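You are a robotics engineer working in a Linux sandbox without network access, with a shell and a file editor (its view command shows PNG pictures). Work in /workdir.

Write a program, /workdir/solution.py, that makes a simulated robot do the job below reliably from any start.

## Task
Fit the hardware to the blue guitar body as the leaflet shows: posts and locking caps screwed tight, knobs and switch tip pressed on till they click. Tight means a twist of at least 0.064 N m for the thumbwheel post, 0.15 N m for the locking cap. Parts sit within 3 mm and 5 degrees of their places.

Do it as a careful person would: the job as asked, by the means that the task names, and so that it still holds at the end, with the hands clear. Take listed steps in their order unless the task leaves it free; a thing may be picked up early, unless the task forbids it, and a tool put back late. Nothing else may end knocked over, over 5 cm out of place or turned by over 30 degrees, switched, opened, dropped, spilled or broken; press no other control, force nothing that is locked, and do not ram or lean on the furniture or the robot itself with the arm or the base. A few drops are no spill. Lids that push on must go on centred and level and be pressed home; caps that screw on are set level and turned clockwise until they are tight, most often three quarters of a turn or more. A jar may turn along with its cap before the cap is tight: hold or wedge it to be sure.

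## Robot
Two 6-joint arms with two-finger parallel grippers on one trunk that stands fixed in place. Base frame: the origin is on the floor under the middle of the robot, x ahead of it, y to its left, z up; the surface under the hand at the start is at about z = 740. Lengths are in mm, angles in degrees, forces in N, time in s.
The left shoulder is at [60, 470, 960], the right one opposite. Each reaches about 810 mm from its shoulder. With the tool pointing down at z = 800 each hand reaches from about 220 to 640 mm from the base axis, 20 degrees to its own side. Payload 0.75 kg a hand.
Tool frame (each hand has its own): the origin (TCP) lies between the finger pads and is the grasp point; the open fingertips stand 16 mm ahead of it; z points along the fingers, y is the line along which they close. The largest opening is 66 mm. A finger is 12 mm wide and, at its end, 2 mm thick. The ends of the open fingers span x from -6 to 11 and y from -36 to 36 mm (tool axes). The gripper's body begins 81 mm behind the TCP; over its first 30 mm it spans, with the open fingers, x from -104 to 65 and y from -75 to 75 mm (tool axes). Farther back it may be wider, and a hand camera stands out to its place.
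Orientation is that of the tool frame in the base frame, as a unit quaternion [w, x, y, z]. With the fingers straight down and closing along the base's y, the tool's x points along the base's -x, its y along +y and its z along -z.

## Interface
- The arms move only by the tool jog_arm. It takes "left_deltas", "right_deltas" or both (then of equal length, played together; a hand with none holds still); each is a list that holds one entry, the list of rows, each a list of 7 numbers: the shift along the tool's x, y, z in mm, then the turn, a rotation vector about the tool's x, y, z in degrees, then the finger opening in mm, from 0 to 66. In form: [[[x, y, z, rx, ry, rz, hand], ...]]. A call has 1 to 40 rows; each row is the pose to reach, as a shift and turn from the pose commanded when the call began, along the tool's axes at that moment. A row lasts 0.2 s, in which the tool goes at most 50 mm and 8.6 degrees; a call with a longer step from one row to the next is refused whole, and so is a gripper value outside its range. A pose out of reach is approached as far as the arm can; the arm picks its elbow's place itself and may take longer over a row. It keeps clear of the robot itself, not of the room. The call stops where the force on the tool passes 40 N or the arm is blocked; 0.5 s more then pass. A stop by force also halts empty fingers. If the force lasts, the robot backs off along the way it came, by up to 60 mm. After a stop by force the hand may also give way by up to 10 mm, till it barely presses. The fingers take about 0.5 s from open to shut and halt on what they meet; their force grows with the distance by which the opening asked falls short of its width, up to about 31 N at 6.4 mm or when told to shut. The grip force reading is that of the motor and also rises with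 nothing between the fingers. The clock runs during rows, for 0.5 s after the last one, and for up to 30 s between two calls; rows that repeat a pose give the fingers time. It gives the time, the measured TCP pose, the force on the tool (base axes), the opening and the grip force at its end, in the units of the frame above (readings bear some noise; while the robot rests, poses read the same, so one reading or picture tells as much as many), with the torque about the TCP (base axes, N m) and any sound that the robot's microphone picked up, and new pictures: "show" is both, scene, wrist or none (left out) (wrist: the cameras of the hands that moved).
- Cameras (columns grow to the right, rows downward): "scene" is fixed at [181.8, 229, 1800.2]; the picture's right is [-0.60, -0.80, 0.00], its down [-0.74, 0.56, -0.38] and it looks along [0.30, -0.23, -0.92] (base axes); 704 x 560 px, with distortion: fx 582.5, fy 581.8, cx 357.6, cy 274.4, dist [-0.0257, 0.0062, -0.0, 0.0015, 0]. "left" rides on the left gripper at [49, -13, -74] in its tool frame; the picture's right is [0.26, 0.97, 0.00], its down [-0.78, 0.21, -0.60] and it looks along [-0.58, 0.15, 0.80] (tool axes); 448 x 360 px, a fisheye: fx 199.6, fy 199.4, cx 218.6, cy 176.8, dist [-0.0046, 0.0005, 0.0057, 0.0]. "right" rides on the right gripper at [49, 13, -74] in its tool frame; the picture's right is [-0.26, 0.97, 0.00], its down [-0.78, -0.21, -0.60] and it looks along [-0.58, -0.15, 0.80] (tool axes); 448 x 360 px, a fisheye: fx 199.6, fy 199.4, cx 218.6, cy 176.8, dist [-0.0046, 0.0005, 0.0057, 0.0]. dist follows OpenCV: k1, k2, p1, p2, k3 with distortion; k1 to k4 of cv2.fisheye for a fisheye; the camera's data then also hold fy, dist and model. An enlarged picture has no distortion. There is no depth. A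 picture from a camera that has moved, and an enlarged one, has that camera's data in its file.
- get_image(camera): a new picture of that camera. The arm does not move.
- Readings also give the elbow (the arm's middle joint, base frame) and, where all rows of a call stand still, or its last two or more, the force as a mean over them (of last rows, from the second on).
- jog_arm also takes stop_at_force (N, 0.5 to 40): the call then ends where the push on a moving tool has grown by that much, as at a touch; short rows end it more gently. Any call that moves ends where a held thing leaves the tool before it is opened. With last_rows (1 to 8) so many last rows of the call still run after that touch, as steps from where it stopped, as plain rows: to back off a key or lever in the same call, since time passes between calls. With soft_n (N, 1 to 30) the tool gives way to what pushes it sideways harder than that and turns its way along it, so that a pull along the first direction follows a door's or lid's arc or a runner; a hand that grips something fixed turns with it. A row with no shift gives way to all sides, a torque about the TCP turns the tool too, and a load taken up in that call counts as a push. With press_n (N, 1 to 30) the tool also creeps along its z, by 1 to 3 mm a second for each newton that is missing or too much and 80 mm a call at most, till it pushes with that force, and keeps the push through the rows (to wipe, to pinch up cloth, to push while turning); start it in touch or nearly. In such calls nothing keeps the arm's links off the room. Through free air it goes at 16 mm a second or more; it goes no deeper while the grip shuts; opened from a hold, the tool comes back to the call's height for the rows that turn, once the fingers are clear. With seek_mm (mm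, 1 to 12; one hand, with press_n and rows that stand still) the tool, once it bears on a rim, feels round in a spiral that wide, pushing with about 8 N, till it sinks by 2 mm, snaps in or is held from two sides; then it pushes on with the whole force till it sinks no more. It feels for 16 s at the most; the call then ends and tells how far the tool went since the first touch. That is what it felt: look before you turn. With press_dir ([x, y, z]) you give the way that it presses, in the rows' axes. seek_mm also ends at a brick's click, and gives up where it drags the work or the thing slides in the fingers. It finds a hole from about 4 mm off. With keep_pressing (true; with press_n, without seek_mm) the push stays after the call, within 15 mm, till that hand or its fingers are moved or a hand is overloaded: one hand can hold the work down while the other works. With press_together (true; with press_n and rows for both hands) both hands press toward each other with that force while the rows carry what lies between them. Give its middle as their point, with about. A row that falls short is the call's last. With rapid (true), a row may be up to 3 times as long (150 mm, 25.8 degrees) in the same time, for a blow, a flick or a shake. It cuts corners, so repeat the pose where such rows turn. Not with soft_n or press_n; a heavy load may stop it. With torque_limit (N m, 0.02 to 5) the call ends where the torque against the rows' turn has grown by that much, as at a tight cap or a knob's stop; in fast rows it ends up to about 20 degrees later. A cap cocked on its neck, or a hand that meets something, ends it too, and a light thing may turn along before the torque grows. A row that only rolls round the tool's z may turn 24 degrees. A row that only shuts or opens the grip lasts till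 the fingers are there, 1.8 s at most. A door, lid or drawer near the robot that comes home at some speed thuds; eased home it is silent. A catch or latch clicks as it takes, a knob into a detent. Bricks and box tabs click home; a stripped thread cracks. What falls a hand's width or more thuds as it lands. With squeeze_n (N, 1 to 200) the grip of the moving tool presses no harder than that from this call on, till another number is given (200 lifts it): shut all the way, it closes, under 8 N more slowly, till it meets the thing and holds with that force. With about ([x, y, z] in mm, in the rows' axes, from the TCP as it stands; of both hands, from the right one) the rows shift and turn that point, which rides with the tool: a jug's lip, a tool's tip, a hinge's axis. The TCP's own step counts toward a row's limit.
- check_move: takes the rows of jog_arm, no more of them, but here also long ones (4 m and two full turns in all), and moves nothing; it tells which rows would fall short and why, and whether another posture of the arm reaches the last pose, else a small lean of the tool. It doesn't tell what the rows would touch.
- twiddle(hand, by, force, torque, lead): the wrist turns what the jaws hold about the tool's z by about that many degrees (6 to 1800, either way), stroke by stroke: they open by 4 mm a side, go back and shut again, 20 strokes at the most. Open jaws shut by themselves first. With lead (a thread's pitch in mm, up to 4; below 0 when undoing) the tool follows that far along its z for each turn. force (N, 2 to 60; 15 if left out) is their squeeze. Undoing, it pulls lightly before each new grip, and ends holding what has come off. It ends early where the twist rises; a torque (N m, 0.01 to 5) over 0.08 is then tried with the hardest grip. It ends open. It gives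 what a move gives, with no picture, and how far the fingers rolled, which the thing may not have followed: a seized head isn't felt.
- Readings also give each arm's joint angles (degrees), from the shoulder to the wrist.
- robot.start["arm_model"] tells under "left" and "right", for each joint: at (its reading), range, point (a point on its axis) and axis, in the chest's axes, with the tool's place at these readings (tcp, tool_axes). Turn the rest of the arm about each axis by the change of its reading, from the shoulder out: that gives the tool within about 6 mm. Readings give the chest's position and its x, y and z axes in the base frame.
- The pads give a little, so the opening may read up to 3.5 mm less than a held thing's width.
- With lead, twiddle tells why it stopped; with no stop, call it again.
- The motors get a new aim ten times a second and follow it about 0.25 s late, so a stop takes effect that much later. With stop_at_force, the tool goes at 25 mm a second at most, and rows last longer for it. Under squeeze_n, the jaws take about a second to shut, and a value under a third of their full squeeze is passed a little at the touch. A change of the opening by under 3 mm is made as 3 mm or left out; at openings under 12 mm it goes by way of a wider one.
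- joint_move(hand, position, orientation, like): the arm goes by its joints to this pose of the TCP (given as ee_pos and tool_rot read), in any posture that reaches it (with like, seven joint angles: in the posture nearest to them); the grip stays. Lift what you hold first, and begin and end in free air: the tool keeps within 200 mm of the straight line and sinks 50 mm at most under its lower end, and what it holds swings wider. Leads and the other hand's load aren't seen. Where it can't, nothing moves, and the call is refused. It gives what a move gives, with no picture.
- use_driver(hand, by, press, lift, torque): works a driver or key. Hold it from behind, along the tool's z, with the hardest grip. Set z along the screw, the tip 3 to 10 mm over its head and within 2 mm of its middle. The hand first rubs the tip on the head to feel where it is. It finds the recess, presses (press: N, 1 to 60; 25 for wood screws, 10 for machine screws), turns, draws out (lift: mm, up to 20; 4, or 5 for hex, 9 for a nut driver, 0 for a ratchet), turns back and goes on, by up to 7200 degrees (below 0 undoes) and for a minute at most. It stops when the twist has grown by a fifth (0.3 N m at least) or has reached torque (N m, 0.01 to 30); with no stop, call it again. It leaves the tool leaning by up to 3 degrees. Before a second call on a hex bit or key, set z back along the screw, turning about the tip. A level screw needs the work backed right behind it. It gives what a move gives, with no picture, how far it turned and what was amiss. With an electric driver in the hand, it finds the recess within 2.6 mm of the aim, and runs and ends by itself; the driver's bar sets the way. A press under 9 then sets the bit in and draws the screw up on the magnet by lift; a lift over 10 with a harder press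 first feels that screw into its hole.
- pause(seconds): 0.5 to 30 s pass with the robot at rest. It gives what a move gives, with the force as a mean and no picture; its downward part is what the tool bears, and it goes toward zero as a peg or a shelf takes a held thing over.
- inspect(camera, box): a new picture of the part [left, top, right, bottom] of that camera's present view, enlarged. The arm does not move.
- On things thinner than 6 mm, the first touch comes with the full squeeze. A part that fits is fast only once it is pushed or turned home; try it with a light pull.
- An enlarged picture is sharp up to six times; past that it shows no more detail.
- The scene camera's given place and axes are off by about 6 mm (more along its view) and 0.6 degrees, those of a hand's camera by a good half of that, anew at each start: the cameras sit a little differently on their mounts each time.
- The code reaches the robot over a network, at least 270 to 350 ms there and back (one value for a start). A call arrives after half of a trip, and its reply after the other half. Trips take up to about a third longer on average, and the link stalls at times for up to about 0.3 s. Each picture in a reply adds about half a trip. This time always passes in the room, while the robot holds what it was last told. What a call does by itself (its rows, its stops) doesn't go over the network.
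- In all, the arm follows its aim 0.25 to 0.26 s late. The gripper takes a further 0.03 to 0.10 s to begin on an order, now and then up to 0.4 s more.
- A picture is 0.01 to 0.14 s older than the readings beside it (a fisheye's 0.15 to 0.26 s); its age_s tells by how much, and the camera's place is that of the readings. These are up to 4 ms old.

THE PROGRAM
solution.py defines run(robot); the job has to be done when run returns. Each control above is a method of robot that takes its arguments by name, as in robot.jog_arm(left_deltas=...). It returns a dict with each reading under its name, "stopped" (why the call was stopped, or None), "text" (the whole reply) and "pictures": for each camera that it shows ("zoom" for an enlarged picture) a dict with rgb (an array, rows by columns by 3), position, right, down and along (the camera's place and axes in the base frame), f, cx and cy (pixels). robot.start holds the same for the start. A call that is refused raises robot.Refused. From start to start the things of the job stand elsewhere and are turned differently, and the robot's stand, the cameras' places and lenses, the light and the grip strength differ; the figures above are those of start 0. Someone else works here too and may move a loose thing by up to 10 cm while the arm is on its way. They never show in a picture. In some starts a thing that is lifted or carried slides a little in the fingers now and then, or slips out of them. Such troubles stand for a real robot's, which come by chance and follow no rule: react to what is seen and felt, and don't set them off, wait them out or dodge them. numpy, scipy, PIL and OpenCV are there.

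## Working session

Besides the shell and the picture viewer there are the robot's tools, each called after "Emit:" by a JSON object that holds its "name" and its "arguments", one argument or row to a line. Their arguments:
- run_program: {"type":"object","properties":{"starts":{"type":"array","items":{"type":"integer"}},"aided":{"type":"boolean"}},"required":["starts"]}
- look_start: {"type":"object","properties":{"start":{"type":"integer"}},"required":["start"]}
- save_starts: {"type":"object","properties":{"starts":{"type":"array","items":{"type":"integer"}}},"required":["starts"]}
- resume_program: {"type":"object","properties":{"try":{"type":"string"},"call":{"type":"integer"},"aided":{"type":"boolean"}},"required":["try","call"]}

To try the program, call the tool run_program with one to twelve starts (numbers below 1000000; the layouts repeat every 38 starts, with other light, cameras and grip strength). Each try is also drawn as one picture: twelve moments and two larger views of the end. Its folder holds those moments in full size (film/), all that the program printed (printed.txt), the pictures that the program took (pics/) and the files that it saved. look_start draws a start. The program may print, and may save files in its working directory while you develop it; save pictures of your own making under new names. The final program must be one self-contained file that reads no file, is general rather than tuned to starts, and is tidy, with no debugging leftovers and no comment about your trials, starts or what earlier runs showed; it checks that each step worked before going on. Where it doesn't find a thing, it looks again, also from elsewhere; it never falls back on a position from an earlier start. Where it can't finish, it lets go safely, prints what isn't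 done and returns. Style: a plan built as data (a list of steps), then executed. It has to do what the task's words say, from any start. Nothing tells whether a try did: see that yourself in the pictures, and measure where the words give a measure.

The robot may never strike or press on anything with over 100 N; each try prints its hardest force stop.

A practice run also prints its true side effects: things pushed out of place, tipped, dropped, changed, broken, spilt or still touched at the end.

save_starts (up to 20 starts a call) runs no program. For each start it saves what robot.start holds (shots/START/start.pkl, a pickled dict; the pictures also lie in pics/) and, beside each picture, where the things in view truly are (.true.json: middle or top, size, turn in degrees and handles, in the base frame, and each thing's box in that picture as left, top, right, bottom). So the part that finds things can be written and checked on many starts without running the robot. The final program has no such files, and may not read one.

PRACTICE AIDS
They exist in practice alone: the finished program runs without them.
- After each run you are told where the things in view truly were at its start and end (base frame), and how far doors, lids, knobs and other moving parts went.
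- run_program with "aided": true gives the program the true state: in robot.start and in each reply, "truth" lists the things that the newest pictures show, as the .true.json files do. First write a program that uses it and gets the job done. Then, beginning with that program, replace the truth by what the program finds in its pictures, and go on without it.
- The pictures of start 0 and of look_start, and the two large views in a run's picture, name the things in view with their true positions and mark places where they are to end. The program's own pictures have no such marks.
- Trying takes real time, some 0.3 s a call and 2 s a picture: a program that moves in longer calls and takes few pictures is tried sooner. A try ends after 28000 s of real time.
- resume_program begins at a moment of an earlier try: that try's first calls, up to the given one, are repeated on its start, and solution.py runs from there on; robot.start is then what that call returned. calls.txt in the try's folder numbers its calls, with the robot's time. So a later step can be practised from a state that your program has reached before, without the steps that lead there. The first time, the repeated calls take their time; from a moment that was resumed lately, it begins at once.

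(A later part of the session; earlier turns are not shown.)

View /workdir/pics/a.png

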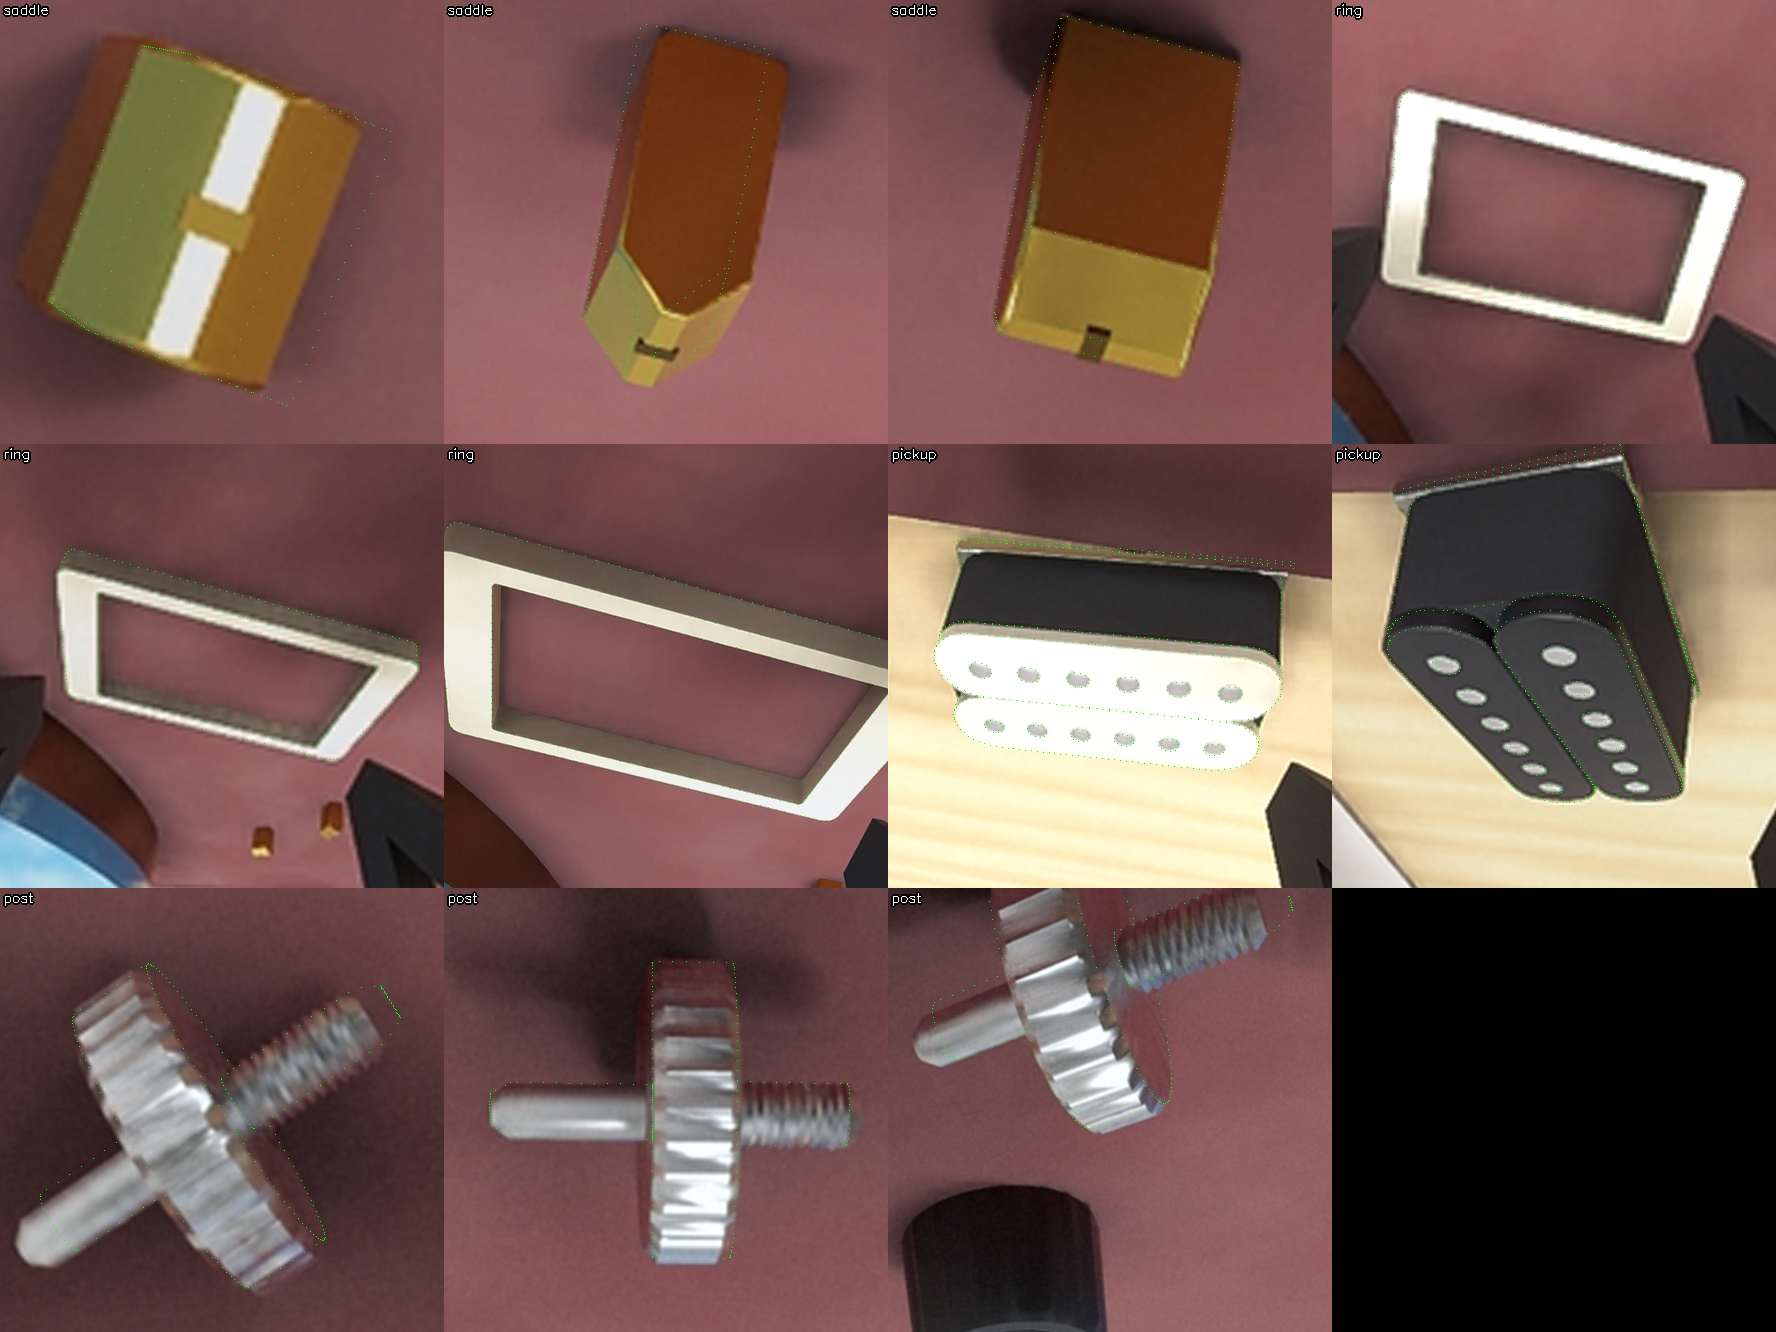

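```bash
cd /workdir; ls; ls s exp src; wc -l s/*; cat s/a_geometry.py s/b_shapes.py
```

```text
all.pkl
cal.pkl
cal2.pkl
d.py
dev.py
exp
g1.py
g2.py
g3.py
g4.py
g5.py
g6.py
g7.py
offs.pkl
outline0.npy
outline1.npy
outline2.npy
pics
runs
s
shots
solution.py
src
start0
t1.py
t2.py
t3.py
v1.py
v2.py
v3.py
v4.py
v5.py
v6.py
v7.py
exp:
base.py
e1.py
e2.py
e3.py
e4.py
e5.py

s:
a_geometry.py
b_shapes.py
d_view.py
f_kinematics.py

src:
cam0.py
kin.py
   70 s/a_geometry.py
   78 s/b_shapes.py
  125 s/d_view.py
  113 s/f_kinematics.py
  386 total
"""Fits the hardware to the guitar body.

All poses are 4 x 4 matrices in the guitar's frame: the origin is the middle of the
bridge pickup's cavity on the body's top, z points up and the neck lies toward -y.
Lengths are in mm, angles in degrees.
"""
import itertools
from collections import namedtuple

import cv2
import numpy as np
from scipy.optimize import least_squares
from scipy.spatial import ConvexHull
from scipy.spatial.transform import Rotation

# ------------------------------------------------------------------ geometry

X, Y, Z = np.eye(3)
norm = np.linalg.norm


def unit(v):
    return np.asarray(v, float) / (norm(v, axis=-1, keepdims=True) + 1e-12)


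def turn(vector):
    """The rotation matrix of a rotation vector."""
    return cv2.Rodrigues(np.radians(np.asarray(vector, float)))[0]


def turn_of(matrix):
    """The rotation vector of a rotation or pose matrix."""
    return Rotation.from_matrix(matrix[:3, :3]).as_rotvec(degrees=True)


def pose(place=(0, 0, 0), rotation=np.eye(3)):
    matrix = np.eye(4)
    matrix[:3, :3], matrix[:3, 3] = rotation, place
    return matrix


def inverse(matrix):
    return pose(-matrix[:3, :3].T @ matrix[:3, 3], matrix[:3, :3].T)


def apply(matrix, points):
    return np.asarray(points, float) @ matrix[:3, :3].T + matrix[:3, 3]


def moved(matrix, change):
    """A pose shifted by change[:3] and turned about its own origin by change[3:]."""
    return pose(matrix[:3, 3] + change[:3], turn(change[3:]) @ matrix[:3, :3])


def change_to(goal, matrix):
    """The change that moves a pose to the goal."""
    return np.r_[goal[:3, 3] - matrix[:3, 3], turn_of(goal[:3, :3] @ matrix[:3, :3].T)]


def raised(matrix, height):
    return pose(Z * height) @ matrix


def angle_between(a, b):
    return np.degrees(np.arccos(np.clip(unit(a) @ unit(b), -1, 1)))


def bearing(vector):
    return np.degrees(np.arctan2(vector[1], vector[0]))


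# -------------------------------------------------------------------- shapes

def circle(radius, z, at=(0, 0), sides=32):
    angles = np.arange(sides) * 2 * np.pi / sides
    return np.c_[at[0] + radius * np.cos(angles), at[1] + radius * np.sin(angles), np.full(sides, float(z))]


def oblong(half_x, half_y, z, at=(0, 0), radius=0.0):
    """The outline of a level rectangle with rounded corners."""
    arc = np.radians(np.linspace(0, 90, 6 if radius else 1))
    points = [(sx * (half_x - radius) + radius * np.cos(a + k * np.pi / 2),
               sy * (half_y - radius) + radius * np.sin(a + k * np.pi / 2))
              for k, (sx, sy) in enumerate(((1, 1), (-1, 1), (-1, -1), (1, -1))) for a in arc]
    return np.c_[np.add(points, at), np.full(len(points), float(z))]


def lathe(*profile, at=(0, 0), sides=32):
    """A round solid, from pairs of radius and height."""
    return np.vstack([circle(radius, z, at, sides) for radius, z in profile])


def block(half_x, half_y, bottom, top, at=(0, 0), radius=0.0):
    return np.vstack([oblong(half_x, half_y, z, at, radius) for z in (bottom, top)])


class Shape:
    """Convex solids, and closed outlines that face the way their points wind."""

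    def __init__(self, solids, outlines=(), spacing=1.0):
        self.solids, self.planes, edges = [], [], []
        for points in solids:
            hull = ConvexHull(points)
            self.solids.append(points[hull.vertices])
            self.planes.append(np.unique(hull.equations.round(5) + 0.0, axis=0))
            normals = hull.equations[:, :3]
            for face, (corners, neighbours) in enumerate(zip(hull.simplices, hull.neighbors)):
                edges += [(*points[np.delete(corners, k)], normals[face], normals[other])
                          for k, other in enumerate(neighbours)
                          if other > face and normals[face] @ normals[other] < 0.99999]
        for points in outlines:
            following = np.roll(points, -1, axis=0)
            facing = unit(np.cross(points, following).sum(axis=0))
            edges += [(a, b, facing, facing) for a, b in zip(points, following)]
        samples = []
        for a, b, left, right in edges:
            count = int(norm(b - a) / spacing + 0.999)
            samples += [(a + (b - a) * (k + 0.5) / count, (b - a) / count, left, right) for k in range(count)]
        self.points, self.steps, self.left, self.right = np.array(samples).transpose(1, 0, 2)
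        self.sharp = (self.left * self.right).sum(axis=1) < np.cos(np.radians(35))
        self.sharp |= (self.left == self.right).all(axis=1)
        self.radius = norm(self.points, axis=1).max()

    def hides(self, points, eye, margin=-0.15):
        """Which of the points the solids, grown by the margin, hide from the eye."""
        hidden = np.zeros(len(points), bool)
        for planes in self.planes:
            outside = points @ planes[:, :3].T + planes[:, 3] - margin
            rate = (eye - points) @ planes[:, :3].T
            crossing = -outside / np.where(abs(rate) < 1e-9, 1e-9, rate)
            enter = np.where(rate < 0, crossing, 0).max(axis=1)
            leave = np.where(rate >= 0, crossing, 1).min(axis=1)
            hidden |= np.maximum(enter, 0) < np.minimum(leave, 1)
        return hidden

    def distance(self, points):
        """How far the points lie outside the solids; it errs on the near side."""
        return np.min([(points @ planes[:, :3].T + planes[:, 3]).max(axis=1) for planes in self.planes], axis=0)

    def visible_edges(self, eye):
        """The edge samples seen from the eye, and whether each lies on a silhouette."""
        sight = eye - self.points
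        left, right = (sight * self.left).sum(axis=1) > 0, (sight * self.right).sum(axis=1) > 0
        seen = np.flatnonzero((left != right) | (self.sharp & left & right))
        if len(self.planes) > 1 or self.sharp.all():
            seen = seen[~self.hides(self.points[seen], eye)]
        return seen, (left != right)[seen]
```

```bash
cd /workdir; cat s/d_view.py s/f_kinematics.py
```

```text
# -------------------------------------------------------------------- vision

Fit = namedtuple('Fit', 'pose score information seen')
Edges = namedtuple('Edges', 'points pixels normals slopes weights outward')


class View:
    """A picture, the pose of its camera, and the shapes that stand in the way."""

    def __init__(self, picture, camera, screens=()):
        self.rgb, self.camera, self.screens = picture['rgb'], camera, list(screens)
        self.focal = np.array([picture['f'], picture.get('fy', picture['f'])])
        self.centre = np.array([picture['cx'], picture['cy']])
        self.fisheye = picture.get('model') == 'fisheye'
        self.bend = np.r_[picture['dist'][::-1], 1] if self.fisheye else None
        self.size = np.array(self.rgb.shape[1::-1])
        self.use(self.rgb)

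    def use(self, image):
        """Take the edges from this image."""
        image = cv2.GaussianBlur(np.atleast_3d(image).astype(np.float32), (0, 0), 0.8)
        self.slope = [cv2.Sobel(image, cv2.CV_32F, *axis, scale=1 / 8) for axis in ((1, 0), (0, 1))]
        self.grain = 1.5 + 3 * np.median(norm(np.dstack(self.slope), axis=2))

    @property
    def eye(self):
        return self.camera[:3, 3]

    def project(self, points):
        local = apply(inverse(self.camera), points)
        side, ahead = local[..., :2], local[..., 2:]
        if self.fisheye:
            angle = np.arctan2(norm(side, axis=-1, keepdims=True), ahead)
            return unit(side) * angle * np.polyval(self.bend, angle ** 2) * self.focal + self.centre
        return side / np.maximum(ahead, 1e-3) * self.focal + self.centre

    def rays(self, pixels):
        side = (np.asarray(pixels, float) - self.centre) / self.focal
        ahead = np.ones_like(side[..., :1])
        if self.fisheye:
            angle = spread = norm(side, axis=-1, keepdims=True)
            for _ in range(4):
                angle = spread / np.polyval(self.bend, angle ** 2)
            side, ahead = unit(side) * np.sin(angle), np.cos(angle)
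        return unit(np.concatenate([side, ahead], axis=-1)) @ self.camera[:3, :3].T

    def on_level(self, pixels, z):
        rays = self.rays(pixels)
        return self.eye + rays * (z - self.eye[2]) / np.minimum(rays[..., 2:], -1e-3)

    def shows(self, points, border=3):
        """Which of the points lie in the picture with nothing in front of them."""
        pixels = self.project(points)
        shown = ((pixels > border) & (pixels < self.size - 1 - border)).all(axis=1)
        if self.fisheye:
            shown &= norm(pixels - self.centre, axis=1) < 1.05 * self.focal[0]
        for shape, place, margin in self.screens:
            back = inverse(place)
            shown[shown] = ~shape.hides(apply(back, points[shown]), apply(back, self.eye), margin)
        return shown

    def edges_of(self, shape, place):
        """Where the shape's edges would lie in the picture, and how they move with it."""
        seen, silhouette = shape.visible_edges(apply(inverse(place), self.eye))
        points = apply(place, shape.points[seen])
        shown = self.shows(points)
        seen, points = seen[shown], points[shown]
        pixels, *shifted = self.project(points + 0.01 * np.eye(4, 3, -1)[:, None])
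        rates = np.stack(shifted - pixels, axis=-1) / 0.01
        steps = np.einsum('nij,nj->ni', rates, shape.steps[seen] @ place[:3, :3].T)
        normals = unit(steps[:, ::-1] * [1, -1])
        slopes = np.einsum('ni,nij->nj', normals, rates)
        outward = np.sign((slopes * ((shape.left + shape.right)[seen] @ place[:3, :3].T)).sum(axis=1))
        return Edges(points, pixels, normals, slopes, np.minimum(norm(steps, axis=1) / 4, 1),
                     outward * silhouette[shown])

    def edges_near(self, edges, reach):
        """The offsets and strengths of the picture's edges across each expected one."""
        offsets = np.arange(-np.ceil(reach) - 1, np.ceil(reach) + 2)
        where = (edges.pixels[:, None] + offsets[:, None] * edges.normals[:, None]).astype(np.float32)
        dx, dy = (np.atleast_3d(cv2.remap(slope, where, None, cv2.INTER_LINEAR)) for slope in self.slope)
        nx, ny = edges.normals.T[:, :, None, None]
        across, along = norm(dx * nx + dy * ny, axis=2), norm(dx * ny - dy * nx, axis=2)
        before, here, after = across[:, :-2], across[:, 1:-1], across[:, 2:]
        peak = (here > before) & (here >= after)
        clean = (np.maximum(here - along[:, 1:-1], 0) / self.grain) ** 2
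        shift = 0.5 * (before - after) / np.minimum(before - 2 * here + after, -1e-6)
        return offsets[1:-1] + shift * peak, peak * clean / (1 + clean)


def fit(views, shape, start, spread, reach, expected=None):
    """The pose near the start at which the shape's edges match the pictures best.

    spread: the standard deviations (or covariance) of the pose about the expected one.
    reach: how many pixels off the edges may be at the start.
    """
    expected = start if expected is None else expected
    prior = np.eye(7) / 0.4 ** 2        # the seventh unknown: how far blur widens the silhouette
    prior[:6, :6] = np.linalg.inv(np.diag(np.square(spread)) if np.ndim(spread) == 1 else spread)
    place, bloom = start, 0.0
    while True:
        reach = max(reach, 3)
        sampled = [(view, view.edges_of(shape, place)) for view in views]
        sampled = [(edges, *view.edges_near(edges, reach)) for view, edges in sampled if len(edges.points)]
        if not sampled:
            return Fit(place, 0.0, np.zeros((6, 6)), 0.0)
        edges = Edges(*map(np.concatenate, zip(*[sample[0] for sample in sampled])))
        offsets, strengths = (np.vstack([sample[k] for sample in sampled]) for k in (1, 2))
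        rates = np.c_[edges.slopes, np.radians(np.cross(edges.points - place[:3, 3], edges.slopes)), edges.outward]
        pull = prior @ np.r_[change_to(expected, place), 0]
        change = np.r_[np.zeros(6), bloom]
        for width in np.geomspace(reach / 2.2, reach / 4.5, 5):
            match = strengths * np.exp(-0.5 * ((offsets - (rates @ change)[:, None]) / width) ** 2)
            share = match / (match.sum(axis=1, keepdims=True) + 0.15) * edges.weights[:, None] / width ** 2
            information = rates.T @ (rates * share.sum(axis=1, keepdims=True))
            change = np.linalg.solve(information + prior, rates.T @ (share * offsets).sum(axis=1) + pull)
        place, bloom = moved(place, change[:6]), change[6]
        if reach == 3:
            break
        reach /= 1.7
    match = strengths * np.exp(-0.5 * (offsets - (rates @ change)[:, None]) ** 2)
    information = information[:6, :6] - np.outer(*[information[6, :6]] * 2) / (information + prior)[6, 6]
    return Fit(place, np.average(match.max(axis=1), weights=edges.weights), information, edges.weights.sum())


# ---------------------------------------------------------------- kinematics

SIDES = {'left': -1, 'right': 1}
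JOINT_AXES = np.array([Z, Y, Y, Z, Y, Z])
LINKS = np.array([[0, 0, 0], [59.55, 0, 300], [0, 0, 300], [0, 0, 0], [0, 0, 0], [0, 0, 199.74]])
JOINT_RANGE = np.array([[-150, -95, 32, -160, 12, -168], [150, 66, 168, 160, 120, 168]])
MOUNTS = {'left': pose((48.63, -12.85, -73.8), turn((-31.18, -23.96, 72.45))),
          'right': pose((48.63, 12.85, -73.8), turn((-25.72, -33.37, 100.82)))}


def chain(joints):
    """The joints' axes and origins and the tool's pose, seen from the shoulder."""
    rotation, place, axes, origins = np.eye(3), np.zeros(3), [], []
    for angle, axis, link in zip(joints, JOINT_AXES, LINKS):
        axes.append(rotation @ axis)
        origins.append(place)
        rotation = rotation @ turn(axis * angle)
        place = place + rotation @ link
    return np.array(axes), np.array(origins), pose(place, rotation)


def forward(joints):
    return chain(joints)[2]


def backward(tool):
    """The joint angles for a tool pose seen from the shoulder; NaN beyond the arm's reach."""
    wrist = tool[:3, 3] - LINKS[5, 2] * tool[:3, 2]
    upper, lower, span = norm(LINKS[1]), norm(LINKS[2]), norm(wrist)
    if not 10 < span < upper + lower:
        return np.full(6, np.nan)
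    crank = np.arctan2(LINKS[1, 0], LINKS[1, 2])
    waist = np.arctan2(wrist[1], wrist[0])
    shoulder = np.arccos(wrist[2] / span) - np.arccos((upper ** 2 + span ** 2 - lower ** 2) / (2 * upper * span))
    elbow = np.arccos((span ** 2 - upper ** 2 - lower ** 2) / (2 * upper * lower))
    rest = (turn(Z * np.degrees(waist)) @ turn(Y * np.degrees(shoulder + elbow))).T @ tool[:3, :3]
    return np.degrees([waist, shoulder - crank, elbow + crank, np.arctan2(rest[1, 2], rest[0, 2]),
                       np.arccos(np.clip(rest[2, 2], -1, 1)), np.arctan2(rest[2, 1], -rest[2, 0])])


def jacobian(joints):
    """The tool's shift and turn for one degree of each joint."""
    axes, origins, tool = chain(joints)
    return np.vstack([np.radians(np.cross(axes, tool[:3, 3] - origins)).T, axes.T])


def weight_on(joints):
    """Gravity's torque about each joint, roughly in N m."""
    axes, origins, tool = chain(joints)
    centres = np.array([0.65 * origins[2], (origins[2] + origins[3]) / 2, apply(tool, (-15, 0, -110))])
    carried = np.array([[1, 1, 1], [1, 1, 1], [0, 1, 1], [0, 0, 1], [0, 0, 1], [0, 0, 1]])
    levers = carried @ centres - carried.sum(axis=1, keepdims=True) * origins
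    return (axes[:, 1] * levers[:, 0] - axes[:, 0] * levers[:, 1]) / 100


class Calibration:
    """Where a hand and its camera truly are, as learnt from pictures of known shapes."""

    SHIFT, OFFSET, FLEX, MOUNT = slice(0, 3), slice(3, 9), slice(9, 15), slice(15, 21)
    SPREAD = np.r_[40, 40, 5, 2, 1.5, 1.5, 3, 3, 3, 1e-3, 0.1, 0.15, 0.5, 0.5, 0.5, 2.5, 2.5, 2.5, 0.35, 0.35, 0.35]
    PLAY = np.r_[0.35, 0.35, 0.35, 0.1, 0.1, 0.1]

    def __init__(self, side, shoulder):
        self.side, self.nominal = side, shoulder
        self.errors, self.sightings = np.zeros(len(self.SPREAD)), []
        self.covariance = np.diag(self.SPREAD ** 2)

    @property
    def shoulder(self):
        return pose(self.errors[self.SHIFT]) @ self.nominal

    @property
    def mount(self):
        return moved(MOUNTS[self.side], self.errors[self.MOUNT])

    def bend(self, joints):
        return self.errors[self.OFFSET] + self.errors[self.FLEX] * weight_on(joints)

    def tool(self, joints):
        return self.shoulder @ forward(joints + self.bend(joints))

    def camera(self, joints):
        return self.tool(joints) @ self.mount

    def joints(self, tool):
        """The joint readings at which the tool truly has this pose."""
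        true = backward(inverse(self.shoulder) @ tool)
        return true if np.isnan(true[0]) else true - self.bend(true - self.errors[self.OFFSET])

    def note(self, joints, seen, information):
        """Add a shape's pose as the camera saw it: the body's, or with no joints the fingers'."""
        self.sightings.append((joints, seen, information))

    def misfits(self, errors):
        self.errors = errors
        rows = [errors / self.SPREAD]
        for joints, seen, information in self.sightings:
            camera = self.mount if joints is None else self.camera(joints)
            rows.append(information @ change_to(np.eye(4), camera @ seen))
        return np.concatenate(rows)

    def solve(self):
        result = least_squares(self.misfits, self.errors, x_scale=self.SPREAD, loss='soft_l1', f_scale=2, max_nfev=12)
        self.errors, self.covariance = result.x, np.linalg.inv(result.jac.T @ result.jac)

    def weigh(self, found, eye, play):
        """The weights for a fit's misfit, allowing for the play of the arm."""
        lever = np.eye(6)
        lever[:3, 3:] = np.radians(np.cross(np.eye(3), -eye)).T
        covariance = np.linalg.inv(found.information / 4 + np.eye(6) * 1e-4) + lever @ np.diag(play ** 2) @ lever.T
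        return np.linalg.cholesky(np.linalg.inv(covariance)).T
```

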